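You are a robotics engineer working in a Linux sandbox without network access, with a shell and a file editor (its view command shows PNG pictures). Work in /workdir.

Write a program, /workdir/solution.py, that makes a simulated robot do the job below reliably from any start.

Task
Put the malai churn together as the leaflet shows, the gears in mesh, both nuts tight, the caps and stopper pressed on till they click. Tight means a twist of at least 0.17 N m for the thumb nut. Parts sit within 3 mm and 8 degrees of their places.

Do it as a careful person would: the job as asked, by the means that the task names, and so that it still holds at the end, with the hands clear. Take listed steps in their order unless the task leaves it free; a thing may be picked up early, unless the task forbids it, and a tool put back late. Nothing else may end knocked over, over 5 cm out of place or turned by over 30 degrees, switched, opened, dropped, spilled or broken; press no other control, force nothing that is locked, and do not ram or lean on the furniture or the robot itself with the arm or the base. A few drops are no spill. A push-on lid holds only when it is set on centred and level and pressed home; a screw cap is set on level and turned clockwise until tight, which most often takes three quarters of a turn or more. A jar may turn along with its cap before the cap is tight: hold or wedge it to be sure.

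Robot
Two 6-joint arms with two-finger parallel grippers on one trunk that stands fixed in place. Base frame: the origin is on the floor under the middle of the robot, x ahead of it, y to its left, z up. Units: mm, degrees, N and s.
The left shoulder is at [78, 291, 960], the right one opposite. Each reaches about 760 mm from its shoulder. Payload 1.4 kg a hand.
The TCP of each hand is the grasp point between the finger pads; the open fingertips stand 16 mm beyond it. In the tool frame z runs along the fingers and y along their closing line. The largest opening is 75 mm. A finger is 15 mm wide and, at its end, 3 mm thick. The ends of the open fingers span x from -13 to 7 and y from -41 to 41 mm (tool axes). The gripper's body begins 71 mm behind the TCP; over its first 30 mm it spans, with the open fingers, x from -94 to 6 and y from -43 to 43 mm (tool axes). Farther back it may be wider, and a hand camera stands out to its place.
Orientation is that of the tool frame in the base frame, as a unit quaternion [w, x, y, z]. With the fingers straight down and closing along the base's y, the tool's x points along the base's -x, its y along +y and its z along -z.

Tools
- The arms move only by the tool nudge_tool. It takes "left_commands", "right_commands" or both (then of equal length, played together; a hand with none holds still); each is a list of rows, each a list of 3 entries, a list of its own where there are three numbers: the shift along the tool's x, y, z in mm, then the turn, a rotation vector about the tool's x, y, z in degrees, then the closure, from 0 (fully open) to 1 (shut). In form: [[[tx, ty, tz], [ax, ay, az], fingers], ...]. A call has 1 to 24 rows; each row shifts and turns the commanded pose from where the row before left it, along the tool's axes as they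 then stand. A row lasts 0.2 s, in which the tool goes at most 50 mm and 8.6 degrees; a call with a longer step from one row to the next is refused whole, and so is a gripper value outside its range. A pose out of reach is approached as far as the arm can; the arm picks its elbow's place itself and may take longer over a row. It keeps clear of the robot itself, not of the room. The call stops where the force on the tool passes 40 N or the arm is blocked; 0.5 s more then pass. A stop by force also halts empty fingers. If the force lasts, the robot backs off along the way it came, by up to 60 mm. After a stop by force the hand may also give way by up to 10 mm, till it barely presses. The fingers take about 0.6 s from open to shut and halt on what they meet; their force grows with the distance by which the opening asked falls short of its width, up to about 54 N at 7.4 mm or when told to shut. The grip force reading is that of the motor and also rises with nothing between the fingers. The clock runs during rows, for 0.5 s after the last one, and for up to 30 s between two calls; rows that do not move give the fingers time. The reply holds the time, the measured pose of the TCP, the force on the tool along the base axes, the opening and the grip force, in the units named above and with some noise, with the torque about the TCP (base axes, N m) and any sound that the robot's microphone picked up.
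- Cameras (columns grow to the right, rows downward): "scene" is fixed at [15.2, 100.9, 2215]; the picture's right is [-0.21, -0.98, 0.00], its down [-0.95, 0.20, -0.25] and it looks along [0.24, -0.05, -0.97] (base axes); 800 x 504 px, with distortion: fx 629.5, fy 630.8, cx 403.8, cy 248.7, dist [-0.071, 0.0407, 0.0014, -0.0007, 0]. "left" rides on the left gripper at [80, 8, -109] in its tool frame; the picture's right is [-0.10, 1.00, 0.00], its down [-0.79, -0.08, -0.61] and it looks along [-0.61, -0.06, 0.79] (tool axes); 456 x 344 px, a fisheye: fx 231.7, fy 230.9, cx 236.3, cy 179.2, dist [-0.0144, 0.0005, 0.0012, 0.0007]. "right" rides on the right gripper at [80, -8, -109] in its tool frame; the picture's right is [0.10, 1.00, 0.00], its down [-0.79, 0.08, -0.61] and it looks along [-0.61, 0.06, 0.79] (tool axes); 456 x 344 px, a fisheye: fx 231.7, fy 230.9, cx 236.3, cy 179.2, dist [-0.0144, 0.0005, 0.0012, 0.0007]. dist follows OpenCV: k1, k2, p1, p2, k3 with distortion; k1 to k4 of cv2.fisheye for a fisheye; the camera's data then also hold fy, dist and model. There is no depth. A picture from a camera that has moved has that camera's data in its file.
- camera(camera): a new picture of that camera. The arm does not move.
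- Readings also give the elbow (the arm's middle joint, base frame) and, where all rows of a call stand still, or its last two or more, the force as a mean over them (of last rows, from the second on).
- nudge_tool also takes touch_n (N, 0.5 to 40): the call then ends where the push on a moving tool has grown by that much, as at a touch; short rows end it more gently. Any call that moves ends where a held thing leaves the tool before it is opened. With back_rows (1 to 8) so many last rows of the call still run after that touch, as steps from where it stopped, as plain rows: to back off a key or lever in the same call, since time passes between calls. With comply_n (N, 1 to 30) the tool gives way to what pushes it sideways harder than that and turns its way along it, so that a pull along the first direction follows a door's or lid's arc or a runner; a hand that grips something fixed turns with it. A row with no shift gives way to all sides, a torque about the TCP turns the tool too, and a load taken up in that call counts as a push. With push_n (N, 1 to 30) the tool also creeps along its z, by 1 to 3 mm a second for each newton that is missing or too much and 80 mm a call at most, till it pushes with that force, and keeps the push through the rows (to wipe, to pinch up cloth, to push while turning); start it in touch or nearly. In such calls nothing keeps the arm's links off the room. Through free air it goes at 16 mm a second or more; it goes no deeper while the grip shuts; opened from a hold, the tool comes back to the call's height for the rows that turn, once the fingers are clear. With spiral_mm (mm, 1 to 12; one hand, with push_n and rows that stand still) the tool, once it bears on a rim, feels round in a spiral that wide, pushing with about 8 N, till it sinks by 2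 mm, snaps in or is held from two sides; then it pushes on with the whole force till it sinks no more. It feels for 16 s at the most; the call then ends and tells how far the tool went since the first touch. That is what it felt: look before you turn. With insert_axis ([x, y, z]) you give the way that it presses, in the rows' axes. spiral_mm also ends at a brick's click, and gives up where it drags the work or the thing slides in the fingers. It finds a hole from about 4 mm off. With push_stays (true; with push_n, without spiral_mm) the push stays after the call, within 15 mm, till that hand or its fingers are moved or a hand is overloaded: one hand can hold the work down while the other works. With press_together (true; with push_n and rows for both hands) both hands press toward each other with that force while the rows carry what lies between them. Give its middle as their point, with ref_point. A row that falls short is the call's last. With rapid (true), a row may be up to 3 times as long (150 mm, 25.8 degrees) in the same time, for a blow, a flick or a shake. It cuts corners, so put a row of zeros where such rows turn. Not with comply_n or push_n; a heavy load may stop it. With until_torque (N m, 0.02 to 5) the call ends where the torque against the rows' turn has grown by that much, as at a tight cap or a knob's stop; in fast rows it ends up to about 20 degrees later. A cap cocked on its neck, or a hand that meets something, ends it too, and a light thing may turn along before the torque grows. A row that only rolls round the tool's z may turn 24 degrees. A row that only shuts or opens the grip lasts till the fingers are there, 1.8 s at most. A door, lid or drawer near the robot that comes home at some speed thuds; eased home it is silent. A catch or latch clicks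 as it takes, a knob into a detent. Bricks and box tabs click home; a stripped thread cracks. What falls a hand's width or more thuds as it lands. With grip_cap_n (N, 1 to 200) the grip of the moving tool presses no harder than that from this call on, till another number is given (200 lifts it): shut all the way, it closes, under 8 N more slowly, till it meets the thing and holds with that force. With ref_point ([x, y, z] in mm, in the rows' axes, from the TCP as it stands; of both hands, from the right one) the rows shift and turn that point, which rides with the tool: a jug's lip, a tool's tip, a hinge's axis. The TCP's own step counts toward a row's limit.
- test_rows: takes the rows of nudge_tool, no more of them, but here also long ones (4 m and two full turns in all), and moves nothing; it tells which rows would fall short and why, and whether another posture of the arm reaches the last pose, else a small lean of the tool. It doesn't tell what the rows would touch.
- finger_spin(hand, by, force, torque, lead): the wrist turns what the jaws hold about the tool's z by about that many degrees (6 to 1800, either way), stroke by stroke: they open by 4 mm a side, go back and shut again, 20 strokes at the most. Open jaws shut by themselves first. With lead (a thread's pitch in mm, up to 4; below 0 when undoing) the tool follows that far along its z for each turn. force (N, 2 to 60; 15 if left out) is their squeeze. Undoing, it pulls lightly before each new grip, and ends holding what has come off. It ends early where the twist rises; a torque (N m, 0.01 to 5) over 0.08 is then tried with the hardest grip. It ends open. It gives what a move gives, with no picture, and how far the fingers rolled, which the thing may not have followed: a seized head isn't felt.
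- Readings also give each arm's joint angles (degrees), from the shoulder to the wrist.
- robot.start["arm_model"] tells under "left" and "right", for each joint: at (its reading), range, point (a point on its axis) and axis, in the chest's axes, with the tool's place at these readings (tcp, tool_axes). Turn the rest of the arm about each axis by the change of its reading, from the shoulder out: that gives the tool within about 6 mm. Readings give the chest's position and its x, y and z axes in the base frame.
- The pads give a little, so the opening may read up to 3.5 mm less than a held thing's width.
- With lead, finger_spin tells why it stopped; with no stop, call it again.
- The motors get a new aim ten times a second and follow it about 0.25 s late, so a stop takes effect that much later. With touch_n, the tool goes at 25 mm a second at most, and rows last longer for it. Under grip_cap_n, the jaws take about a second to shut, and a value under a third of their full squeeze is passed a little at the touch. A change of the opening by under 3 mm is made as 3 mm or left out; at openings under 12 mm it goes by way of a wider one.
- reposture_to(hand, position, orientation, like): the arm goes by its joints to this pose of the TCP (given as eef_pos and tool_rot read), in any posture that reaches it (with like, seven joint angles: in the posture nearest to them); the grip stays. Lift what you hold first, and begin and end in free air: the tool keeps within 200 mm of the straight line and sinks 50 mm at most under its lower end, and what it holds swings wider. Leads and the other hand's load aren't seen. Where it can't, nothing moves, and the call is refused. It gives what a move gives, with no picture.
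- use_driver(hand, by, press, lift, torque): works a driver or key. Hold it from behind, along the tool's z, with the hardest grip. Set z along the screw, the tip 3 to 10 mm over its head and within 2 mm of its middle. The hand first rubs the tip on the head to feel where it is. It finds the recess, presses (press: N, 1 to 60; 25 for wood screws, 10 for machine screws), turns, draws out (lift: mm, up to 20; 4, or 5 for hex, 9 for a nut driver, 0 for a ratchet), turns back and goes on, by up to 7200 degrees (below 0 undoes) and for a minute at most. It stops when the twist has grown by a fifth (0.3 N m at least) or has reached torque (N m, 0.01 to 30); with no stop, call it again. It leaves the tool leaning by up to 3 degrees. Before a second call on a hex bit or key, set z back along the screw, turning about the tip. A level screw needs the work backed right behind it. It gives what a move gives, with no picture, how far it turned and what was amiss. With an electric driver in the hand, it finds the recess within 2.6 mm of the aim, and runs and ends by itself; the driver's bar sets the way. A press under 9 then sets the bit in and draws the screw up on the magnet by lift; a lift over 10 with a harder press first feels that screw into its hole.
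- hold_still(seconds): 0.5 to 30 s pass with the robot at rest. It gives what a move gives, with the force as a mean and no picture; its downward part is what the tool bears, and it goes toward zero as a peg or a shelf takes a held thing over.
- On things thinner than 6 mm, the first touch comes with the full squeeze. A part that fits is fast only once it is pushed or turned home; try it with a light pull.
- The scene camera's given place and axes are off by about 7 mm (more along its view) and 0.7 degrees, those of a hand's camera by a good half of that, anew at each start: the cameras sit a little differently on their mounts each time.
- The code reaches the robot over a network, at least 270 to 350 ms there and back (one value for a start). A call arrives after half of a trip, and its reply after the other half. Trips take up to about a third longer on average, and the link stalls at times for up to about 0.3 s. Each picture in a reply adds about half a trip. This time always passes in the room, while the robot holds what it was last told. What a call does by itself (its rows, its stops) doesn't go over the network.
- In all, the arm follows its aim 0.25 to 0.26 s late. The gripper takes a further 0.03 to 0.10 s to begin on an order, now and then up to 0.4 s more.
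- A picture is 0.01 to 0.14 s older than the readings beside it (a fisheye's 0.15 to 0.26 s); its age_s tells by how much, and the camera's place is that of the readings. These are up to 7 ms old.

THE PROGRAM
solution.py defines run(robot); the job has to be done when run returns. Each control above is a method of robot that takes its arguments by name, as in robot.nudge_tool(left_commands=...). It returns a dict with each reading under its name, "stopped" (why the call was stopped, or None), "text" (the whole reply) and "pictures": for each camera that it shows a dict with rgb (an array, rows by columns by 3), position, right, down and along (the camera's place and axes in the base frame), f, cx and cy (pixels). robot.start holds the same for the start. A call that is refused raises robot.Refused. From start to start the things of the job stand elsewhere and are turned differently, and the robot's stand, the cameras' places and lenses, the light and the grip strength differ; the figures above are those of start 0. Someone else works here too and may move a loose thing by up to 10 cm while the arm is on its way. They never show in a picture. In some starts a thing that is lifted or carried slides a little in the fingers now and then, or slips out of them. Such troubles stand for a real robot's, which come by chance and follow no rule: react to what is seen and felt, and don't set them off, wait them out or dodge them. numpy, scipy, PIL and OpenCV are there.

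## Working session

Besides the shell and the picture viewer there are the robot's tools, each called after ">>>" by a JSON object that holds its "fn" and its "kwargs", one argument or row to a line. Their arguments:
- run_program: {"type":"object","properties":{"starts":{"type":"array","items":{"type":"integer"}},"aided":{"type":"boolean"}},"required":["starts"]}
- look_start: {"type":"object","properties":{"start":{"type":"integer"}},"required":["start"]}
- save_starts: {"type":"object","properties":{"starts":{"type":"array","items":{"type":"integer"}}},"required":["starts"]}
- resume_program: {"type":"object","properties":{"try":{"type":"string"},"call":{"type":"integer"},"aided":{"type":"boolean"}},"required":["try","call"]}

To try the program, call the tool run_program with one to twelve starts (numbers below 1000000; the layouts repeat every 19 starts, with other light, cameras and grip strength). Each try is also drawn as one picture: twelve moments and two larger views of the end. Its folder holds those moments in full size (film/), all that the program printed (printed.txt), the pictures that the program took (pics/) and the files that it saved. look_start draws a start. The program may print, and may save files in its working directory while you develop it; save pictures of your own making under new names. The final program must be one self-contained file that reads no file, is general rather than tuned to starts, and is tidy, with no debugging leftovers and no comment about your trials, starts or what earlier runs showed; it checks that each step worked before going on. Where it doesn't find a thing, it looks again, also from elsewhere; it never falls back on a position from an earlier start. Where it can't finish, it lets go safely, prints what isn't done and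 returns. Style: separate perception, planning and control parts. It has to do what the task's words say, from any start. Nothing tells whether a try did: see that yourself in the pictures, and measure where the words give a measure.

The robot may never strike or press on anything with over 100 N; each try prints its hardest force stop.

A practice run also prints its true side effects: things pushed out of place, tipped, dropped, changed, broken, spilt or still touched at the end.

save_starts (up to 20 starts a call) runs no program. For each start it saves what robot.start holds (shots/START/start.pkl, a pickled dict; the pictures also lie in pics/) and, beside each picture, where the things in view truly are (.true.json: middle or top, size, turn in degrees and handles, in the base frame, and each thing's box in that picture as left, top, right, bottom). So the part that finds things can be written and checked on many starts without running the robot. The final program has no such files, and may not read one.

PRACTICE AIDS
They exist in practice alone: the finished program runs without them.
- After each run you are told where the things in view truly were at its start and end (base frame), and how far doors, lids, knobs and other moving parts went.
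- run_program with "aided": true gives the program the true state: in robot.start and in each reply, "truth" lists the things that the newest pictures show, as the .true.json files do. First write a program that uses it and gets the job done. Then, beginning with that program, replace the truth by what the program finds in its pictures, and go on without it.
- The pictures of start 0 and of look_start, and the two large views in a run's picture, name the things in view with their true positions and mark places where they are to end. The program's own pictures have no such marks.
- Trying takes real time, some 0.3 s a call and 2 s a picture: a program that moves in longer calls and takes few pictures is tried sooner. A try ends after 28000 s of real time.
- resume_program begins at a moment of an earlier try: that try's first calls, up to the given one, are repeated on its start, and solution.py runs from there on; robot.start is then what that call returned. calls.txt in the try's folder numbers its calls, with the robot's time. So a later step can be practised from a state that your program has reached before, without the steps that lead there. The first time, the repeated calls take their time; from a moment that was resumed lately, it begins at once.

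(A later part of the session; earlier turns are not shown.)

```bash
cd /workdir; cat src/h_job.py
```

```text
# ======================================================================================================
# The job: finding things
# ======================================================================================================

class Scout:
    """Looks round with the hand cameras, and keeps the world up to date."""

    STATIONS = [(300, 310, 965, 0, -8), (370, 330, 960, 40, 5), (300, 320, 965, 90, -5), (400, 300, 960, -25, 15),
                (330, 170, 965, -20, -6), (400, 130, 965, -85, 5), (270, 90, 975, -50, 10), (290, 250, 965, -100, -12)]

    def __init__(self, mover):
        self.mover, self.world, self.arms, self.album = mover, mover.world, mover.rig.arms, []

    def survey(self):
        """Pictures of the whole table, from well above all that stands on it."""
        views = []
        for arm in self.arms:
            self.mover.park(arm)
        for arm in self.arms:
            for station in self.STATIONS:
                arm.follow([arm.station(*station)])
                views.append(arm.look())
            arm.follow([arm.home])
        return views

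    def get_bearings(self):
        """Finds the cameras' mounts, the arms' errors and all that is on the table. Returns the pot."""
        world = self.world
        for arm in self.arms:
            arm.follow([arm.home])
        for arm in self.arms:
            arm.follow([arm.station(330, 300, 960, 0, 10)])
            views = []
            for width in (20, 48, OPEN):
                arm.open_to(width)
                views.append(arm.look())
            arm.mount, borne = find_mount(views, arm.mount)
            log('mount', borne)  #D
            arm.follow([arm.home])
        self.album = views = self.survey()
        own = {arm: [view for view in views if view.arm is arm] for arm in self.arms}
        world.boards = [find_board(own[arm], side)[1] for arm, side in zip(self.arms, (1, -1))]
        borne = calibrate(self.arms, views, world.boards, world.boards, (25, 18, 12, 8, 5, 3, 3, 2, 2))
        for arm in self.arms:
            arm.white = table_colour(own[arm], world.boards)
        world.front, world.wall = find_table_edges(views, world.boards)
        world.fixtures.append(find_leaflet(views, world.boards)[1])
        score, pot = find_pot(views, (180, -300), (700, 300))
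        score2, spindle, holder = find_spindle(views, world.boards)
        log('bearings %.2f %.2f %.2f' % (borne, score, score2), truth(pot), truth(spindle), world.front, world.wall)  #D
        world.parts += [pot, spindle, holder]
        for name in KINDS:
            self.search(name, views)
        return pot

    def look_at(self, point, size):
        """Pictures of all within size of a point, from three sides."""
        arm = min(self.arms, key=lambda arm: level_distance(point, arm.kin.foot))
        outward, views = heading(point - arm.kin.foot), []
        for swerve in (55, 0, -55) if arm.q[5] < 0 else (-55, 0, 55):
            q = Planner(self.world, arm).viewpoint(point, size, outward + swerve)
            if q is not None:
                self.mover.travel(arm, q)
                views.append(arm.look())
        if len(self.album) < 60 and views:
            self.album = self.album + views
            calibrate(self.arms, self.album, self.world.boards, self.world.boards, (3, 2))
        return views

    def wanting(self, name):
        """How many of the named parts are still to be found."""
        return sum(place.name == name for place in LEAFLET_STEPS) - len(self.world.named(name))

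    def examine(self, name, spot):
        """Looks closely at a spot where the named part may be, and notes what is there."""
        views = self.look_at(spot, SOLIDS[name].radius + 5)
        names = next((pair for pair in LOOKALIKES if name in pair), [name])
        score, part = strongest(recognise(other, spot, views, self.world) for other in names) if views else (0, None)
        log('examine', name, spot[:2], '%.2f' % score, part and (part.name, 'tilt %.0f' % tilt(part.T), bool(part.flat), truth(part)), [int(np.linalg.norm(v.T[:3, 3] - spot)) for v in views])  #D
        if score > 0.36 and all(np.linalg.norm(part.middle - other.middle) > 14 for other in self.world.parts):
            self.world.parts.append(part)

    def search(self, name, views, tries=3, by_colour=True):
        """Examines what may be the named part in the views, till there are as many as the leaflet shows."""
        tried, tries = [], tries + self.wanting(name)
        while self.wanting(name) > 0 and len(tried) < tries:
            spots = sightings(views, self.world, name if by_colour else None)
            spot = next((spot for spot in spots if all(level_distance(spot, old) > 20 for old in tried)), None)
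            if spot is None:
                break
            tried.append(spot)
            self.examine(name, centred(spot, nearest(views, spot, 4), name) if by_colour else spot)

    def find_again(self, part, nearby=False):
        """Seeks a part that is not known to be where it was: on that very spot if it is nearby, and round about."""
        self.world.parts.remove(part)
        spot = np.array([*part.middle[:2], BOARD_TOP + 5])
        wanting = self.wanting(part.name)
        if nearby:
            self.examine(part.name, spot)
        if self.wanting(part.name) == wanting:
            self.search(part.name, self.look_at(spot, 110), 1)

    def find_anywhere(self, name):
        """Seeks a part on the whole table: from high up, then by outline alone, then from nearer."""
        views = self.survey()
        self.search(name, views)
        self.search(name, views, by_colour=False)
        for board, x, y in itertools.product(self.world.boards, (-110, 110), (-100, 100)):
            if self.wanting(name) > 0:
                self.search(name, self.look_at(apply(board.T, [x, y, 15]), 110), 1)

    def find_churn(self, churn):
        middle = churn["pot"].middle[:2]
        score, pot = find_pot(self.survey(), middle - 200, middle + 200)
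        log('FOUND CHURN %.2f' % score, truth(pot))  #D
        if score > 0.25:
            churn.relocate(pot)


# ======================================================================================================
# The job: handling things
# ======================================================================================================

class Missing(Trouble):
    """A part is not where it was thought to be."""

    def __init__(self, part):
        super().__init__(f"the {part.name} is not where it was")
        self.part = part


class Handler:
    """Takes parts and puts them down, watching all the while."""

    def __init__(self, mover):
        self.mover, self.world = mover, mover.world

    def confirm(self, part, view):
        """Fits a part that is about to be taken to a picture from just above it."""
        before, others = part.T, self.world.near(part)
        spread = [3, 3, 0.3, 0.3, 0.3, 5] if part.flat else [3, 3, 0.5, 1.5, 1.5, 2]
        stayed, moved = part.at(before), part.at(before)
        slide(moved, [view], others, lattice(7))
        borne, twin = strongest((fit(twin, [view], information(spread) + spin_lock(part), others), twin)
                                for twin in (stayed, moved))
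        alike = likeness(twin, [view], []) if part.name in KINDS else 1.0
        log('confirm', part.name, 'borne %.2f alike %.2f' % (borne, alike), difference(twin.T, before), truth(twin))  #D
        if borne < 0.22 or alike < 0.25:
            raise Missing(part)
        part.T = twin.T

    def watch(self, arm, spread):
        """Checks the part in the hand and how it sits there. Returns the picture."""
        if not arm.grips(arm.held.grip.width):
            raise Trouble(f"the {arm.held.body.name} has slipped")
        view = arm.look()
        see_held(view, spread)
        return view

    def pick(self, arm, part, grip):
        mover, T = self.mover, part.T @ grip.T
        mover.travel_to(arm, shifted(T, -30 * T[:3, 2]))
        arm.open_to(grip.width + 12)
        self.confirm(part, arm.look())
        T, point = part.T @ grip.T, apply(inv(grip.T), grip.pinch)
        mover.glide(arm, shifted(T, EZ * 1.5))
        arm.relax()
        log(' at', difference(arm.T, T), 'lean %.0f' % lean(T), arm.hand, arm.q.round())  #D
        high = lambda: apply(arm.T, point)[2] - apply(T, point)[2]
        for attempt in range(4):
            arm.trim(point, apply(T, point) - arm.drift(point) * max(high(), 0), within=1.2)
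            if high() <= grip.slack or arm.dip(high() + 0.3 * attempt, point) < 0.1 and attempt:
                break
        guess = inv(arm.T) @ part.T
        arm.shut()
        log(' closed', difference(arm.T, T), arm.width, grip.width)  #D
        if not arm.grips(grip.width):
            arm.open_to(grip.width + 12)
            self.withdraw(arm)
            raise Missing(part)
        arm.held = Held(part, grip, shifted(guess, -EY * apply(guess, grip.pinch)[1]))
        arm.burden = WEIGHTS.get(part.name, 0.0)
        mover.rise(arm, 35)
        self.watch(arm, [2, 0.3, 0.7, 0.6, 2, 3])

    def let_go(self, arm, gap=8.0):
        held, arm.burden = arm.held, 0.0
        arm.relax()
        held.body.T, arm.held = arm.T @ held.T, None
        arm.open_to(held.grip.width + gap)

    def withdraw(self, arm):
        """Draws the open hand back; where one finger is under the part, it does so level at first."""
        back = -arm.T[:3, 2]
        if abs(arm.T[2, 1]) > 0.45:
            self.mover.glide(arm, shifted(arm.T, 24 * unit(back * [1, 1, 0]) + EZ), 0.2, False)
        self.mover.glide(arm, shifted(arm.T, 35 * back), 0.3, False)

    def put_down(self, arm, T):
        """Puts the part in the hand down at the pose T."""
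        mover, held = self.mover, arm.held
        mover.travel_to(arm, shifted(T, EZ * 30) @ inv(held.T), cruise=TABLE + 25 if held.body.name == "pot" else CRUISE)
        self.watch(arm, [1, 0.2, 1, 0.3, 1.5, 1])
        mover.glide(arm, shifted(T, EZ * 8) @ inv(held.T), free=False)
        arm.burden = 0.0
        mover.glide(arm, shifted(T, -EZ) @ inv(held.T), 0.3, False)
        for _ in range(3):
            high = (arm.T @ held.T)[2, 3] - T[2, 3]
            log(' put high %.1f' % high, difference(arm.T @ held.T, T), 'lean %.0f' % lean(arm.T), arm.force)  #D
            if high < 1.0 or arm.dip(high + 1) < 0.3 and high < 3:
                break
        arm.look()  #D
        self.let_go(arm, 12 if held.body.name == "pot" else 8)
        self.withdraw(arm)

    def unload(self, arm):
        """Empties the hand after a mishap. Tells whether the part was still in it."""
        held, arm.burden = arm.held, 0.0
        arm.shut()
        if arm.grips(held.grip.width):
            self.mover.rise(arm, 30)
            self.put_down(arm, held.origin)
            return True
        held.body.T, arm.held = arm.T @ held.T, None
        arm.open_to(held.grip.width + 8)
        self.mover.rise(arm, 40)
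        return False


class Fitter:
    """Fits parts to the churn."""

    def __init__(self, handler, scout, churn):
        self.handler, self.scout, self.churn = handler, scout, churn
        self.mover, self.world, self.rig = handler.mover, handler.world, handler.mover.rig

    def approach(self, arm, place, yaw):
        """Brings the part over its place, and makes sure that the churn is still there."""
        for _ in range(3):
            self.mover.travel_to(arm, self.churn.hover(place, yaw) @ inv(arm.held.T))
            if self.churn.see(self.handler.watch(arm, [1, 0.2, 1, 0.3, 1.5, 1]), True) > 0.25:
                return
            self.scout.find_churn(self.churn)
        raise Trouble("the churn is not to be seen")

    def aim_at(self, arm, place, k, yaw):
        """Hovers over a mouth, and trims till the part is in line with it."""
        churn = self.churn
        self.mover.glide(arm, churn.mouth(place, k, yaw, 6) @ inv(arm.held.T), free=False)
        arm.relax()
        for attempt in range(5):
            churn.see(self.handler.watch(arm, [0.5, 0.2, 0.3, 0.3, 0.5, 1]))
            point, mouth, now = arm.held.T[:3, 3], churn.mouth(place, k, yaw), arm.T @ arm.held.T
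            goal = mouth[:3, 3] - arm.drift(point) * (now[2, 3] - mouth[2, 3])
            turn = 0.0 if place.yaws is ANY_YAW else difference(mouth, now)[5]
            log(' hover gap %.1f' % (now[2, 3] - mouth[2, 3]), 'miss', (goal - now[:3, 3])[:2], 'turn', difference(mouth, now)[3:])  #D
            if level_distance(goal, now[:3, 3]) < 0.5 and abs(turn) < (0.5 if place.name == "lid" else 2) or attempt == 4:
                break
            arm.trim(point, goal, turn)

    def enter(self, arm, place, k, yaw):
        """Gets the part started into or onto a mouth. Tells whether that worked."""
        self.aim_at(arm, place, k, yaw)
        point, mouth = arm.held.T[:3, 3], self.churn.mouth(place, k, yaw)
        depth = lambda: mouth[2, 3] - apply(arm.T, point)[2]
        enough = min(5.0, mouth[2, 3] - self.churn.seat(place, yaw, place.drop)[2, 3] - 2.5)
        for more in (2, 4, 7, 10):
            arm.dip(enough + more - depth(), point)
            log(' dip to %.1f of %.1f' % (depth(), enough), arm.force)  #D
            if depth() >= enough:
                return True
        arm.look()  #D
        for radius, twist in ((1.0, 6), (2.0, 14)):
            arm.wiggle(point, radius, twist)
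            log(' wiggled to %.1f of %.1f' % (depth(), enough), arm.force)  #D
            if depth() >= enough:
                return True
        return place.home == "click" and k == len(place.mouths) - 1 and depth() > 1.5

    def press_home(self, arm, high, clicks):
        """Presses harder and harder till a click is heard or, if none is due, till the part is down."""
        for force in (8, 14, 20, 26):
            if self.rig.clicks > clicks if clicks is not None else force > 14 and high() < 1.5:
                break
            arm.press(force)
            log(' PRESSED %.1f' % high(), arm.force)  #D

    def insert(self, arm, place, yaw):
        """Takes the part from over its place down to its seat. Tells whether it got there."""
        seat, clicks = lambda above=0.0: self.churn.seat(place, yaw, place.drop + above), self.rig.clicks
        high = lambda: (arm.T @ arm.held.T)[2, 3] - seat()[2, 3]
        if not all(self.enter(arm, place, k, yaw) for k in range(len(place.mouths))):
            return False
        for attempt in range(3):
            if high() > 2.5:
                self.mover.lower(arm, seat(-2) @ inv(arm.held.T))
            log(' DOWN', difference(arm.T @ arm.held.T, seat()), arm.force)  #D
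            if high() < 3.5 or place.home in ("push", "click") or attempt == 2:
                break
            arm.look()  #D
            arm.wiggle(arm.held.T[:3, 3], 1.0, 14)
        if place.home in ("push", "click"):
            self.press_home(arm, high, clicks if place.home == "click" else None)
        return high() < (3.5 if place.home != "click" else 6)

    def mount(self, arm, part, grip, place, yaw):
        churn, clicks = self.churn, self.rig.clicks
        self.handler.pick(arm, part, grip)
        self.approach(arm, place, yaw)
        for attempt in range(3):
            seated = self.insert(arm, place, yaw)
            if seated:
                break
            arm.look()  #D
            self.mover.rise(arm, churn.hover(place, yaw)[2, 3] - (arm.T @ arm.held.T)[2, 3])
            self.approach(arm, place, yaw)
        if not seated:
            raise Trouble(f"the {part.name} does not go into its place")
        arm.look()  #D
        self.handler.let_go(arm)
        part.T = churn.seat(place, yaw, place.drop if place.home == "screw" else 0.0)
        churn.add(part, place)
        self.mover.rise(arm, churn.hover(place, yaw)[2, 3] - part.T[2, 3] - 5)
        view = arm.look()
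        churn.see(view, True)
        high, borne = churn.height_error(part, view, churn.mouth(place, 0, yaw, 5)[2, 3] - part.T[2, 3])
        log('PLACED', part.name, 'high %.1f borne %.2f' % (high, borne), truth(part))  #D
        if part.name == "crank":
            churn.refit(part, [view], information([0.3, 0.3, 0.3, 0.3, 0.3, 4]), reaches=(4, 3, 2, 2))
        if place.home == "click" and self.rig.clicks == clicks:
            self.push_by_fingertips(arm, part)

    def push_by_fingertips(self, arm, part):
        """Presses on a part's top with the shut fingers till it clicks."""
        clicks, tips = self.rig.clicks, EZ * TIP
        top = apply(part.T, EZ * (part.solid.high[2] - 1))
        arm.shut()
        self.mover.glide(arm, pose(top + 10 * EZ - arm.T[:3, :3] @ tips, arm.T[:3, :3]))
        arm.relax()
        arm.trim(tips, top - arm.drift(tips) * (apply(arm.T, tips) - top)[2], within=0.8)
        arm.dip((apply(arm.T, tips) - top)[2], tips)
        for force in (16, 24, 30):
            if self.rig.clicks == clicks:
                arm.press(force)
        self.mover.rise(arm, 30)
        log('PUSHED', self.rig.clicks > clicks, truth(part))  #D

    def take_nut(self, arm, nut, skip, force):
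        """Winds the open hand back round a nut on its stud, and grips it. Returns the postures that turn it from there."""
        self.churn.see(arm.look())
        point = apply(nut.T, NUT_PINCH)
        stroke = Planner(self.world, arm, NUT_OPENING, [nut]).stroke(point)
        if len(stroke) < 5:
            raise Trouble("there is no room to turn the nut")
        now = int(np.argmin([abs(q[5] - arm.q[5]) for q in stroke]))
        first = min(skip, len(stroke) - 5)
        arm.follow(stroke[first:now + 1][::-1] or stroke[now:first + 1], free=False)
        arm.relax()
        arm.trim(PAD, point, within=0.8)
        arm.shut(force)
        log(' shut', apply(arm.T, PAD) - point, arm.width, truth(nut))  #D
        if not arm.grips(UPRIGHT_GRIPS["nut"][0].width):
            arm.open_to(NUT_OPENING)
            raise Trouble("the nut is not where it was on its stud")
        return stroke[first + 1:]

    def run_down(self, arm, stroke, piece, idle):
        """Turns a nut lightly, piece by piece, and notes the twist in idle. Returns how far, and whether it met its seat."""
        start, before = apply(arm.T, PAD), arm.q[5]
        for k in range(0, len(stroke), piece):
            try:
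                arm.follow(stroke[k:k + piece], free=False)
            except Halted:
                return arm.q[5] - before, True
            drift = level_distance(apply(arm.T, PAD), start)
            log('  turned j6 %.0f drift %.1f twist %.2f' % (arm.q[5], drift, arm.twist), arm.width)  #D
            if drift > 3.5 or len(idle) > 3 and arm.twist > np.median(idle) + 0.08:
                return arm.q[5] - before, True
            idle.append(arm.twist)
        return arm.q[5] - before, False

    def screw(self, nut, place):
        """Runs a nut down its stud, stroke by stroke, and tightens it."""
        churn, mover = self.churn, self.mover
        strokes = [(arm, Planner(self.world, arm, NUT_OPENING, [nut]).stroke(apply(nut.T, NUT_PINCH))) for arm in self.rig.arms[::-1]]
        arm, stroke = max(strokes, key=lambda option: min(len(option[1]), 14))
        if not stroke:
            raise Trouble("neither arm can turn the nut")
        nearest_posture = min(stroke, key=lambda q: abs(q[5] - arm.q[5]))
        mover.travel_to(arm, shifted(arm.kin.fk(nearest_posture), 24 * EZ))
        arm.open_to(NUT_OPENING)
        if churn.see(arm.look(), True) < 0.25:
            raise Missing(churn["pot"])
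        height, idle, seated = (nut.T[2, 3] - churn.seat(place, 0)[2, 3]), [], False
        while height > -4:
            if seated:
                self.take_nut(arm, nut, 6, 200)
                rest = np.median(idle or [0.12])
                twist, turned = arm.wring(PAD, rest + 1.5 * TIGHT)
                tight, seated = twist >= rest + 1.25 * TIGHT, twist >= rest + 0.5 * TIGHT
                log('WRUNG %.2f over %.2f, turned %.0f, height %.1f' % (twist, rest, turned, height))  #D
            else:
                stroke = self.take_nut(arm, nut, 0, 15)
                (turned, seated), tight = self.run_down(arm, stroke, 11 if height > 1.8 else 4, idle), False
            arm.relax()
            arm.open_to(NUT_OPENING)
            height -= max(turned, 60) / 360 * PITCH
            nut.T = churn.seat(place, 0, 0.0 if tight else max(height, 0.0))
            if tight:
                break
        mover.rise(arm, 35)
        view = arm.look()
        churn.see(view, True)
        high, borne = churn.height_error(nut, view, 12)
        log('SCREWED', tight, 'high %.1f borne %.2f' % (high, borne), truth(nut))  #D
        if not tight:
            raise Trouble("the nut does not come tight")


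# ======================================================================================================
# The job: the leaflet's steps
# ======================================================================================================

class Job:
    def __init__(self, robot):
        self.rig, self.world = Rig(robot), World()
        self.mover = Mover(self.rig, self.world)
        self.scout, self.handler = Scout(self.mover), Handler(self.mover)
        self.churn = Churn(self.scout.get_bearings())
        self.fitter = Fitter(self.handler, self.scout, self.churn)
        self.doubtful, self.pot_moves = None, 0

    def arms_for(self, part):
        return sorted(self.rig.arms, key=lambda arm: level_distance(part.middle, arm.kin.foot))

    def bring_pot(self):
        """Moves the empty pot within easy reach of both arms, if it is not."""
        pot = self.churn["pot"]
        plan = plan_pot(self.world, self.rig.arms, pot)
        log('POT', pot.T[:3, 3], plan and (plan[1].hand, plan[3][:3, 3]))  #D
        if plan:
            _, arm, grip, T = plan
            self.pot_moves += 1
            self.handler.pick(arm, pot, grip)
            self.handler.put_down(arm, T)
            self.churn.views = []
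            if self.churn.see(arm.look(), True) < 0.25:
                raise Missing(pot)

    def restage(self, parts, place):
        """Puts one of the parts down anew, so that it can be taken to its place."""
        takers = [arm for arm in self.arms_for(parts[0]) if any(placings(self.world, arm, parts[0], self.churn, place))]
        for graze, part in itertools.product((0.0, 1.5, 3.0), parts if takers else ()):
            for arm in self.arms_for(part):
                plans = plan_restage(self.world, arm, part, takers[0], graze)
                if plans:
                    _, grip, T = plans[0]
                    log('RESTAGE', part.name, 'tilt %.0f -> %.0f' % (tilt(part.T), tilt(T)), 'score %.1f' % plans[0][0], T[:3, 3], 'cost %.1f graze %.1f' % (grip.cost, graze))  #D
                    self.handler.pick(arm, part, grip)
                    self.handler.put_down(arm, T)
                    self.scout.find_again(part, True)
                    return
        self.doubtful = parts[0]
        raise Trouble(f"there is no way to take the {place.name} to its place")

    def advance(self, place):
        """Does the next thing toward filling a place."""
        parts = [part for part in self.world.named(place.name) if part not in self.churn.parts]
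        if not parts:
            self.scout.find_anywhere(place.name)
            return
        parts.sort(key=lambda part: tilt(part.T))
        for part in parts:
            for arm in self.arms_for(part):
                plan = plan_mount(self.world, arm, part, self.churn, place)
                if plan:
                    log('MOUNT', arm.hand, 'score %.1f lean %.0f' % (plan[0], lean(plan[1].T)))  #D
                    self.fitter.mount(arm, part, plan[1], place, plan[2])
                    return
        self.restage(parts, place)

    def recover(self):
        """Empties the hands after a mishap, and finds again what is in doubt."""
        nearby = False
        for arm in self.rig.arms:
            if arm.held:
                self.doubtful = arm.held.body
                nearby = self.handler.unload(arm)
        part, self.doubtful = self.doubtful, None
        if part is self.churn["pot"]:
            self.scout.find_churn(self.churn)
        elif part in self.world.parts:
            self.scout.find_again(part, nearby)

    def do(self, place):
        """Fills a place. Tells whether that worked."""
        log('=====', place.name, ck(self))  #D
        for _ in range(9):
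            try:
                self.recover()
                if not self.churn.filled and self.pot_moves < 3:
                    self.bring_pot()
                if place not in self.churn.filled:
                    self.advance(place)
                if place in self.churn.filled:
                    if place.home == "screw":
                        self.fitter.screw(self.churn.filled[place], place)
                    return True
            except Trouble as trouble:
                if isinstance(trouble, Missing):
                    self.doubtful = trouble.part
                log('TROUBLE', trouble, ck(self))  #D
        return False


def run(robot):
    job = Job(robot)
    for place in LEAFLET_STEPS:
        if not job.do(place):
            print("Not done:", place.name)
            break
    for arm in job.rig.arms:
        job.mover.park(arm)
```

```bash
cd /workdir; cat src/g_control.py src/c_robot.py
```

```text
# ======================================================================================================
# Control
# ======================================================================================================

class Trouble(Exception):
    """A step did not go as planned; the job looks again and tries anew."""


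class Halted(Trouble):
    """A move ended early."""


class Friction:
    """Learns by how many degrees each joint's aim must lead it to make it move, up or down, under a given load."""

    USUAL = np.array([[0.43, 0, 0, 0], [0.34, 0.15, -0.03, 0], [0.86, 0.04, 0.02, -0.28], [1.1, 0.27, -0.08, 0],
                      [0.99, 0.38, -0.19, 0], [0.9, 0, 0, 0]])

    def __init__(self):
        self.terms = self.USUAL.copy()
        self.doubt = np.tile(np.diag(np.array([0.12, 0.015, 0.015, 0.1]) ** 2), (6, 1, 1))

    @staticmethod
    def features(way, load):
        return np.c_[way, way * np.abs(load), load, np.ones(6)]

    def lead(self, way, load):
        """The way is 1 or -1 for a joint that is to move, and 0 for one that is to rest without strain."""
        return (self.terms * self.features(way, load)).sum(1)

    def learn(self, way, load, lead):
        misses = np.clip(lead - self.lead(way, load), -0.5, 0.5)
        for j, f in enumerate(self.features(way, load)):
            if way[j]:
                self.doubt[j, 3, 3] += 0.02 ** 2
                gain = self.doubt[j] @ f / (f @ self.doubt[j] @ f + 0.17 ** 2)
                self.terms[j] += gain * misses[j]
                self.doubt[j] -= np.outer(gain, f @ self.doubt[j])


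def row_count(A, B, shift=45.0, turn=8.0):
    x = difference(B, A)
    return max(np.linalg.norm(x[:3]) / shift, np.linalg.norm(x[3:]) / turn)


class Arm:
    """One arm: its joints as read (q), its joints as last told (aim), and ways to move it in spite of friction."""

    STIFFNESS = np.radians([80.0, 80.0, 80.0, 4.7, 4.7, 4.4])  # N m a degree
    WINDUP = np.array([0.18, 0.07, 0.04, 0.13, 0.17, 0.08])  # how far a moving link trails its motor

    def __init__(self, rig, hand, start):
        self.rig, self.hand = rig, hand
        self.kin = Kinematics(start["arm_model"][hand], np.round(start["chest position"], -1))
        self.friction = Friction()
        self.read(start)
        self.aim, self.closure = self.reading.copy(), 0.0
        self.q, self.way = self.reading.copy(), np.zeros(6)
        self.held, self.burden, self.white = None, 0.0, None
        self.home = self.station(260, 335, 1000, 10, 0)
        self.breakaway = np.array([1.7, 1.7, 1.2])
        self.mount = inv(self.kin.nominal(self.reading)) @ camera_pose(start["pictures"][hand])

    # --- readings ---

    def read(self, reply):
        """Takes the joint angles, made finer by the tool's pose, which is given with more digits."""
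        q = np.array(reply[self.hand + "_joint angles"])[REAL_JOINTS]
        T = pose(reply[self.hand + "_eef_pos"], Rotation.from_quat(np.roll(reply[self.hand + "_tool_rot"], -1)).as_matrix())
        weights = 1 / np.array([0.06, 0.06, 0.06, 0.05, 0.05, 0.05])
        A = np.vstack([self.kin.jacobian(q) * weights[:, None], np.eye(6) / 0.035])
        misfit = np.concatenate([difference(T, self.kin.nominal(q)) * weights, np.zeros(6)])
        self.reading = q + np.linalg.lstsq(A, misfit, rcond=None)[0]
        self.width = reply[self.hand + "_width"]
        self.force = np.array(reply.get(self.hand + "_mean force", reply[self.hand + "_ft_force"]))
        self.twist = reply[self.hand + "_wrist_torque"][2]

    def settle_reading(self):
        """The motors run ahead of the links by their backlash and wind-up."""
        strain = self.aim - self.reading
        self.q = self.reading - np.array([0, 0.06, 0.04, 0.12, 0.16, 0.1]) * strain
        self.q[0] -= 0.18 * math.tanh(strain[0] / 0.12)

    @property
    def T(self):
        return self.kin.fk(self.q)

    def balls(self, q):
        return np.vstack([carried(self.kin.fk(q), hand_balls(self.width)), *self.kin.link_balls(q)])

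    def station(self, x, y, z, yaw, outward):
        """The posture for a pose of the tool on the arm's own side of the robot."""
        side = 1 if self.hand == "left" else -1
        return self.kin.ik(pose([x, side * y, z], rot(EZ * side * yaw) @ rot(-EY * outward) @ DOWN))

    def strain_for(self, q, force, point=(0, 0, 0)):
        """How far the aim must lead the joints for a point of the tool to exert a force."""
        return np.degrees(self.kin.jacobian(q, point)[:3].T @ force) / 1000 / self.STIFFNESS

    def lead(self, q, way):
        lead = self.friction.lead(way, self.kin.gravity(q))
        return lead + self.strain_for(q, EZ * self.burden, self.held.T[:3, 3]) if self.burden else lead

    # --- moves ---

    def send(self, aims, **options):
        """Plays the aims, one a row."""
        rows, ends, last = [], [], self.aim
        for aim in aims:
            count = max(1, math.ceil(row_count(self.kin.nominal(last), self.kin.nominal(aim), 48.0, 8.3)))
            ends += [last + (aim - last) * k / count for k in range(1, count + 1)]
            last = aim
        poses = [self.kin.nominal(q) for q in [self.aim] + ends]
        for A, B in zip(poses, poses[1:]):
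            step = inv(A) @ B
            rows.append([step[:3, 3].tolist(), rotvec(step[:3, :3]).tolist(), self.closure])
        for k in range(0, len(rows), 24):
            self.aim = ends[k:k + 24][-1]
            reply = self.rig.call("nudge_tool", **{self.hand + "_commands": rows[k:k + 24]}, **options)
            if reply["stopped"] or "out of reach" in reply["text"]:
                self.regain()
                raise Halted(f"the {self.hand} arm fell short: {reply['stopped'] or 'out of reach'}")

    def regain(self):
        """After a call that ended early the aim is not known; this sets it anew."""
        self.aim, T = self.reading.copy(), self.kin.nominal(self.reading)
        orientation = np.roll(Rotation.from_matrix(T[:3, :3]).as_quat(), 1)
        try:
            self.rig.call("reposture_to", hand=self.hand, position=T[:3, 3].tolist(), orientation=orientation.tolist(),
                          like=np.insert(self.aim, 2, 0).tolist())
        except self.rig.robot.Refused as refusal:
            log('REFUSED', refusal)  #D
            self.settle_reading()

    def follow(self, *legs, pace=1.0, free=True, **options):
        """Moves along each leg (a list of postures), easing in and out; pace is a share of the top speed."""
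        aims, way, last = [], np.zeros(6), self.q
        for leg in legs:
            leg = np.array([last, *leg])
            poses = [self.kin.nominal(q) for q in leg]
            marks = np.cumsum([0] + [row_count(A, B, 40 * pace, 7.2 * pace) + 1e-6 for A, B in zip(poses, poses[1:])])
            count = math.ceil(marks[-1] + min(4.0, 1.5 + 2 * math.sqrt(marks[-1])))
            speeds = np.minimum(np.minimum(np.arange(1, count + 1) / 2, (np.arange(count, 0, -1) / 4) ** 1.5), 1)
            stops = np.cumsum(speeds) / speeds.sum() * marks[-1]
            if aims and len(aims) + count > 22:
                self.send(aims, **options)
                aims = []
            for q in np.array([np.interp(stops, marks, column) for column in leg.T]).T:
                way = np.clip(way + 10 * (q - last), -1, 1)
                aims.append(q + self.lead(q, way) + self.WINDUP * way)
                last = q
        self.way = way
        self.send(aims + aims[-1:], **options)
        if free and not self.held:
            moved = np.abs(leg[-1] - leg[len(leg) // 2 - 1]) > 1.5
            self.friction.learn(way * (np.abs(way) == 1) * moved, self.kin.gravity(last), self.aim - self.reading)

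    def resting_aim(self):
        """An aim under which no joint creeps: the wrist slack, the other joints half strained."""
        return self.reading + self.lead(self.q, self.way * [0.55, 0.15, 0.0, 0, 0, 0])

    def relax(self):
        self.send([self.resting_aim()])

    def trim(self, point, goal, turn=None, within=0.35):
        """Taps the wrist till a point of the tool is plumb over the goal and the tool has turned by turn degrees."""
        start = self.T
        for _ in range(7):
            T = self.T
            left = 0.0 if turn is None else turn - difference(T, start)[5]
            miss = (goal - apply(T, point))[:2]
            if np.linalg.norm(miss) < within and abs(left) < 0.4:
                return True
            J = self.kin.jacobian(self.q, point)[[0, 1, 5], 3:]
            steps = np.linalg.solve(J, [*miss, left])
            way = np.sign(steps) * (np.abs(steps) * np.maximum(np.linalg.norm(J[:2], axis=0), 0.5) > 0.5 * within)
            rest, before = self.resting_aim(), self.q
            tap = way * (self.breakaway + np.minimum(np.abs(steps), 1.5) / 0.45)
            self.send([rest + [0, 0, 0, *tap], rest + [0, 0, 0, *(way * np.abs(steps) / 2)]])
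            done = (self.q - before)[3:]
            log('   trim', miss, steps, done, (self.q - before)[:3], self.breakaway)  #D
            self.breakaway += np.clip(way * (steps - done), -0.3, 0.3) * (np.abs(steps) < 0.8)
        return False

    def drift(self, point):
        """How a point of the tool goes for each millimetre of a dip."""
        way = self.kin.jacobian(self.q, point)[:3, 1]
        return way / -way[2]

    def dip(self, depth, point=(0, 0, 0)):
        """Lowers the tool by the shoulder alone, which keeps what has been trimmed. Returns how far it sank."""
        height = apply(self.T, point)[2]
        self.way[1] = 1.0
        rest, aim = self.resting_aim(), self.resting_aim()
        aim[1] = self.reading[1] + self.lead(self.q, self.way)[1] - depth / self.kin.jacobian(self.q, point)[2, 1]
        count = 2 + math.ceil(depth / 3)
        self.send([rest + (aim - rest) * (1 - (1 - k / count) ** 1.6) for k in range(1, count + 1)])
        return height - apply(self.T, point)[2]

    def press(self, force):
        """Presses down with a force that grows slowly, and eases off again."""
        rest = self.reading + self.lead(self.q, np.zeros(6))
        pressing = self.reading + self.lead(self.q, np.array([0, 1, 1, 0, 0, 0])) + self.strain_for(self.q, -EZ * force)
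        self.send([rest + (pressing - rest) * min(k / 8, 1) for k in range(1, 10)])
        log('   press', force, self.force, self.T[:3, 3], '%.1f' % lean(self.T), self.width)  #D
        self.way = np.zeros(6)
        aim, rest = self.aim, self.resting_aim()
        self.send([aim + (rest - aim) * k / 4 for k in range(1, 5)])

    def wiggle(self, point, radius, twist):
        """Stirs a point of the tool round by the wrist and twists the tool to and fro, while the arm bears down."""
        J, rest = self.kin.jacobian(self.q, point)[[0, 1, 5], 3:], self.aim
        aims = []
        for a in np.radians(np.arange(0, 630, 45)):
            steps = np.linalg.solve(J, [radius * math.cos(a), radius * math.sin(a), twist * math.sin(a * 4 / 7)])
            aims.append(rest + [0, 0, 0, *(steps + 1.1 * np.tanh(steps / 0.15))])
        self.send(aims + [rest])

    def wring(self, point, twist):
        """Turns the tool clockwise about a point of it, harder and harder, till that twist is felt or it has turned far.

        Returns the twist felt, and how far it turned."""
        start, felt = self.T @ pose(point), [0.0]
        for strain in np.repeat([0.1, 0.15, 0.2, 0.25, 0.3, 0.35, 0.4], 2):
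            turned = -difference(self.T, start)[5]
            q = self.kin.ik(nudged(start, np.array([0, 0, 0, 0, 0, -turned - 1])) @ pose(-point), 0.0)
            if q is None or turned > 30 or np.mean(felt[-2:]) >= twist:
                break
            way = np.clip(5 * (q - self.q), -1, 1) * [1, 0.5, 0.5, 0, 0, 0] + [0, 0, 0, 0, 0, 1]
            aim = np.append(q[:5], self.reading[5] + strain / self.STIFFNESS[5]) + self.lead(q, way)
            self.send([(aim + self.aim) / 2, aim, aim, aim])
            felt.append(self.twist)
            log('   wring %.2f turned %.1f felt %.2f' % (strain, turned, self.twist), self.width, apply(self.T, point) - start[:3, 3])  #D
        return np.convolve(felt, [0.5, 0.5]).max(), -difference(self.T, start)[5]

    def open_to(self, width):
        self.closure = float(np.clip(1 - width / OPEN, 0, 1))
        self.send([self.aim])

    def shut(self, force=200):
        self.closure = 1.0
        self.send([self.aim], grip_cap_n=force)

    def grips(self, width):
        """Whether the fingers are shut on something that wide."""
        return self.closure == 1.0 and width - min(4.5, 0.5 * width) < self.width < width + 2.5

    def look(self):
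        picture, other = self.rig.call("camera", camera=self.hand)["pictures"][self.hand], self.rig.other(self)
        return View(picture, self, other.balls(other.q))


class Rig:
    """The robot: both arms, kept up to date from each reply."""

    def __init__(self, robot):
        self.robot, self.clicks = robot, 0
        self.arms = [Arm(self, hand, robot.start) for hand in HANDS]

    def other(self, arm):
        return self.arms[1 - self.arms.index(arm)]

    def call(self, name, **arguments):
        reply = getattr(self.robot, name)(**arguments)
        self.clicks += any(sound in str(reply.get("heard")) for sound in ("snap", "click"))
        if name != "camera":
            if "heard" in reply["text"] or reply["stopped"]: log('   !!', reply["stopped"], reply.get("heard"))  #D
            for arm in self.arms:
                arm.read(reply)
                arm.settle_reading()
        return reply


class Mover:
    """Moves the arms along free ways; only one of them is away from its resting place at a time."""

    def __init__(self, rig, world):
        self.rig, self.world = rig, world

    def travel(self, arm, q, **options):
        if q is None:
            raise Trouble(f"that is out of the {arm.hand} arm's reach")
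        if q is not arm.home:
            self.park(self.rig.other(arm))
        planner = Planner(self.world, arm)
        legs = planner.route(arm.q, q, **options) or planner.detour(arm.q, q)
        if legs is None:
            raise Trouble(f"there is no free way for the {arm.hand} arm")
        arm.follow(*legs)

    def travel_to(self, arm, T, **options):
        self.travel(arm, arm.kin.ik(T, 0.0), **options)

    def park(self, arm):
        if np.abs(arm.q - arm.home).max() > 4:
            self.travel(arm, arm.home)

    def glide(self, arm, T, pace=0.5, free=True):
        leg = Planner(self.world, arm).straight(arm.T, T)
        if leg is None:
            raise Trouble(f"the {arm.hand} arm cannot go straight on")
        arm.follow(leg, pace=pace, free=free)

    def rise(self, arm, by):
        leg = Planner(self.world, arm).raised(arm.q, arm.T[2, 3] + by)
        if leg:
            arm.follow(leg, pace=0.5, free=False)

    def lower(self, arm, T):
        """Goes down to T in stages, so that the force stays low if the part sticks."""
        for _ in range(8):
            above = arm.T[2, 3] - T[2, 3]
            self.glide(arm, shifted(T, EZ * max(0.0, above - 24)), 0.3, False)
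            sank = above - (arm.T[2, 3] - T[2, 3])
            log(' lower %.1f %.1f' % (above, sank), arm.force)  #D
            if above <= 24 or sank < 12:
                break


# ======================================================================================================
# Models: the robot
# ======================================================================================================

HANDS = ("left", "right")
REAL_JOINTS = [0, 1, 3, 4, 5, 6]
SQUARE = np.array([0.0, 0.0, 90.0, 90.0, 90.0, 0.0])  # the posture in which all axes lie along the base's
OPEN = 75.0

# A finger, level by level from its tip: z, far x, near x, inner y and outer y (y from the pad).
FINGER = np.array([
    [16, -5.5, 5.6, 0.0, 2.9], [12, -9.4, 6.0, 0.0, 3.5], [6, -14.3, 5.9, 0.0, 4.6], [-2, -21.5, 5.8, 0.2, 6.1],
    [-12, -30.6, 6.0, 0.8, 7.7], [-22, -39.0, 6.0, 1.3, 11.8], [-32, -48.4, 6.0, 2.0, 16.0],
    [-42, -58.4, 6.0, 2.8, 20.3], [-50, -74.0, 6.0, 3.0, 23.2], [-56, -92.0, 6.0, 3.0, 24.5],
    [-80, -92.0, 6.0, 3.0, 28.0]])


def finger_balls():
    balls, z = [], TIP - 1.3
    while z > -66:
        far, near, inner, outer = (np.interp(-z, -FINGER[:, 0], FINGER[:, k]) for k in range(1, 5))
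        r = (outer - inner) / 2
        count = math.ceil((near - far - 2 * r) / (1.3 * r)) + 1
        balls += [[x, inner + r, z, 1.15 * r] for x in np.linspace(far + r, near - r, count)]
        z -= 1.3 * r
    return np.array(balls)


FINGER_BALLS = finger_balls()
PALM_BALLS = np.array([[x, y, -88, 20] for x in (-80, -56, -32, -8) for y in (-30, -10, 10, 30)]
                      + [[-44, 0, z, 36] for z in (-110, -140, -170)]
                      + [[x, 0, -118, 18] for x in (0, 20, 40, 60)] + [[80, 0, -116, 28]], float)


def hand_balls(width):
    """Balls (x, y, z, radius) that cover the hand, in the tool frame."""
    finger = FINGER_BALLS + [0, width / 2, 0, 0]
    return np.vstack([finger, finger * [1, -1, 1, 1], PALM_BALLS])


def carried(T, balls):
    return np.c_[apply(T, balls[:, :3]), balls[:, 3]]


class Kinematics:
    """One arm. Its errors: six joint offsets, four joints' give under gravity, its foot's pose, its hand's length."""

    USUAL_ERRORS = np.array([0, 0.1, 0.15, 0, 0, 0, 0.06, -0.12, 0.32, 0.1, -2.5, -0.5, -3.4, 0, -0.95, 0, -3.0])
    ERROR_SPREAD = np.array([0.7, 0.6, 0.5, 2.6, 2.4, 2.6, 0.02, 0.04, 0.08, 0.1, 14, 5, 4, 0.2, 0.3, 0.1, 1.0])
    ZEROED_AT = np.array([0.0, 30.0, 95.0, 54.0, 90.0, 0.0])  # in this posture the TCP is read almost truly
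    MASSES = np.array([1.0, 1.0, 0.4, 0.4, 0.7])

    def __init__(self, model, chest):
        self.limits = np.array(model["range"])[REAL_JOINTS]
        self.zero = np.array(model["at"])[REAL_JOINTS]
        self.axes = unit(np.array(model["axis"])[REAL_JOINTS])
        self.points = np.array(model["point"])[REAL_JOINTS] + chest
        self.tool = pose(model["tcp"] + chest, Rotation.from_matrix(np.array(model["tool_axes"]).T).as_matrix())
        self.tool, axes, self.points = self.chain(SQUARE)
        self.axes, self.zero = np.round(axes), SQUARE
        self.foot = self.points[0]
        self.wrist = np.array([self.points[5, 0], self.foot[1], self.points[4, 2]])
        self.errors = self.USUAL_ERRORS.copy()
        slopes = self.slopes(self.ZEROED_AT, np.eye(4))[:3]
        self.weight = np.diag(self.ERROR_SPREAD ** -2.0) + slopes.T @ slopes / 1.2 ** 2

    def chain(self, q):
        """The tool's pose as the robot reads it, and each joint's axis and a point on it."""
        R, p = np.eye(3), np.zeros(3)
        axes, points = np.empty((6, 3)), np.empty((6, 3))
        for j, angle in enumerate(q - self.zero):
            axes[j], points[j] = R @ self.axes[j], R @ self.points[j] + p
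            R = R @ rot(self.axes[j] * angle)
            p = points[j] - R @ self.points[j]
        return pose(p, R) @ self.tool, axes, points

    def nominal(self, q):
        return self.chain(q)[0]

    def jacobian(self, q, point=(0, 0, 0)):
        """Shift of a point of the tool, and turn of the tool, for a degree of each joint."""
        T, axes, points = self.chain(q)
        return np.vstack([np.radians(np.cross(axes, apply(T, point) - points)).T, axes.T])

    def gravity(self, q):
        """The torque of the arm's own weight about each joint, in N m."""
        T, axes, p = self.chain(q)
        centres = np.array([(p[1] + p[2]) / 2, (p[2] + p[3]) / 2, p[3], p[4], apply(T, [-44, 0, -100])])
        beyond = np.triu(np.ones((6, 5)), -1) * self.MASSES
        arm = beyond @ centres - beyond.sum(1)[:, None] * p
        return (arm[:, 0] * axes[:, 1] - arm[:, 1] * axes[:, 0]) * 9.81e-3

    def deviation(self, load, errors):
        return errors[:6] + np.concatenate([[0], errors[6:10], [0]]) * load

    def footing(self, errors):
        return nudged(pose(self.foot), errors[10:16]) @ pose(-self.foot)

    def fk(self, q, errors=None, load=None):
        """Where the tool truly is at these joint readings."""
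        errors = self.errors if errors is None else errors
        load = self.gravity(q) if load is None else load
        return self.footing(errors) @ self.nominal(q + self.deviation(load, errors)) @ pose(EZ * errors[16])

    def slopes(self, q, frame):
        """How a frame on the tool moves for a unit of each of the errors."""
        load = self.gravity(q)
        at = self.fk(q, load=load) @ frame
        moved = [self.fk(q, self.errors + 0.05 * e, load) @ frame for e in np.eye(len(self.errors))]
        return np.array([difference(T, at) for T in moved]).T / 0.05

    def ik(self, T, margin=5.0):
        """The joint readings that truly bring the tool to T, or None."""
        M = inv(self.footing(self.errors)) @ T @ inv(self.tool @ pose(EZ * self.errors[16]))
        w = apply(M, self.wrist) - self.foot
        azimuth = math.atan2(w[1], w[0])
        R = rot(-EZ * math.degrees(azimuth)) @ M[:3, :3]
        pitch, side, roll = math.atan2(R[0, 2], R[2, 2]), -math.asin(R[1, 2]), math.atan2(R[1, 0], R[1, 1])
        flat = lambda v: complex(v[0], -v[2])
        upper, fore = flat(self.points[2] - self.points[1]), flat(self.points[3] - self.points[2])
        span = (complex(math.hypot(w[0], w[1]), -w[2]) - flat(self.points[1] - self.foot)
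                - flat(self.wrist - self.points[3]) * np.exp(1j * pitch))
        stretch = (abs(span) ** 2 - abs(upper) ** 2 - abs(fore) ** 2) / (2 * abs(upper) * abs(fore))
        if abs(stretch) > math.cos(math.radians(15 + 3 * margin)):
            return None
        elbow = math.acos(stretch) - np.angle(fore / upper)
        shoulder = np.angle(span / (upper + fore * np.exp(1j * elbow)))
        turns = np.degrees([azimuth, shoulder, elbow, pitch - shoulder - elbow, side, roll])
        q = SQUARE + self.axes.sum(1) * wrap(turns)
        q = q - self.deviation(self.gravity(q), self.errors)
        return q if np.all((q > self.limits[:, 0] + margin) & (q < self.limits[:, 1] - margin)) else None

    def link_balls(self, q):
        """Balls (x, y, z, radius) that cover the arm from its foot to the elbow, and from there to the wrist."""
        _, axes, p = self.chain(q + self.errors[:6])
        wrist = p[4] + axes[4] * ((p[5] - p[4]) @ axes[4])
        upper = [[*p[0], 60]] + [[*(p[1] + (p[2] - p[1]) * t), 55] for t in (0, 0.2, 0.4, 0.6)]
        fore = [[*(p[2] + (p[3] - p[2]) * t), 55] for t in (0, 0.25, 0.5, 0.75, 1)]
        fore += [[*wrist, 42], [*(p[4] + 35 * axes[4]), 48], [*((p[3] + p[4]) / 2), 48]]
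        return [carried(self.footing(self.errors), np.array(balls)) for balls in (upper, fore)]
```

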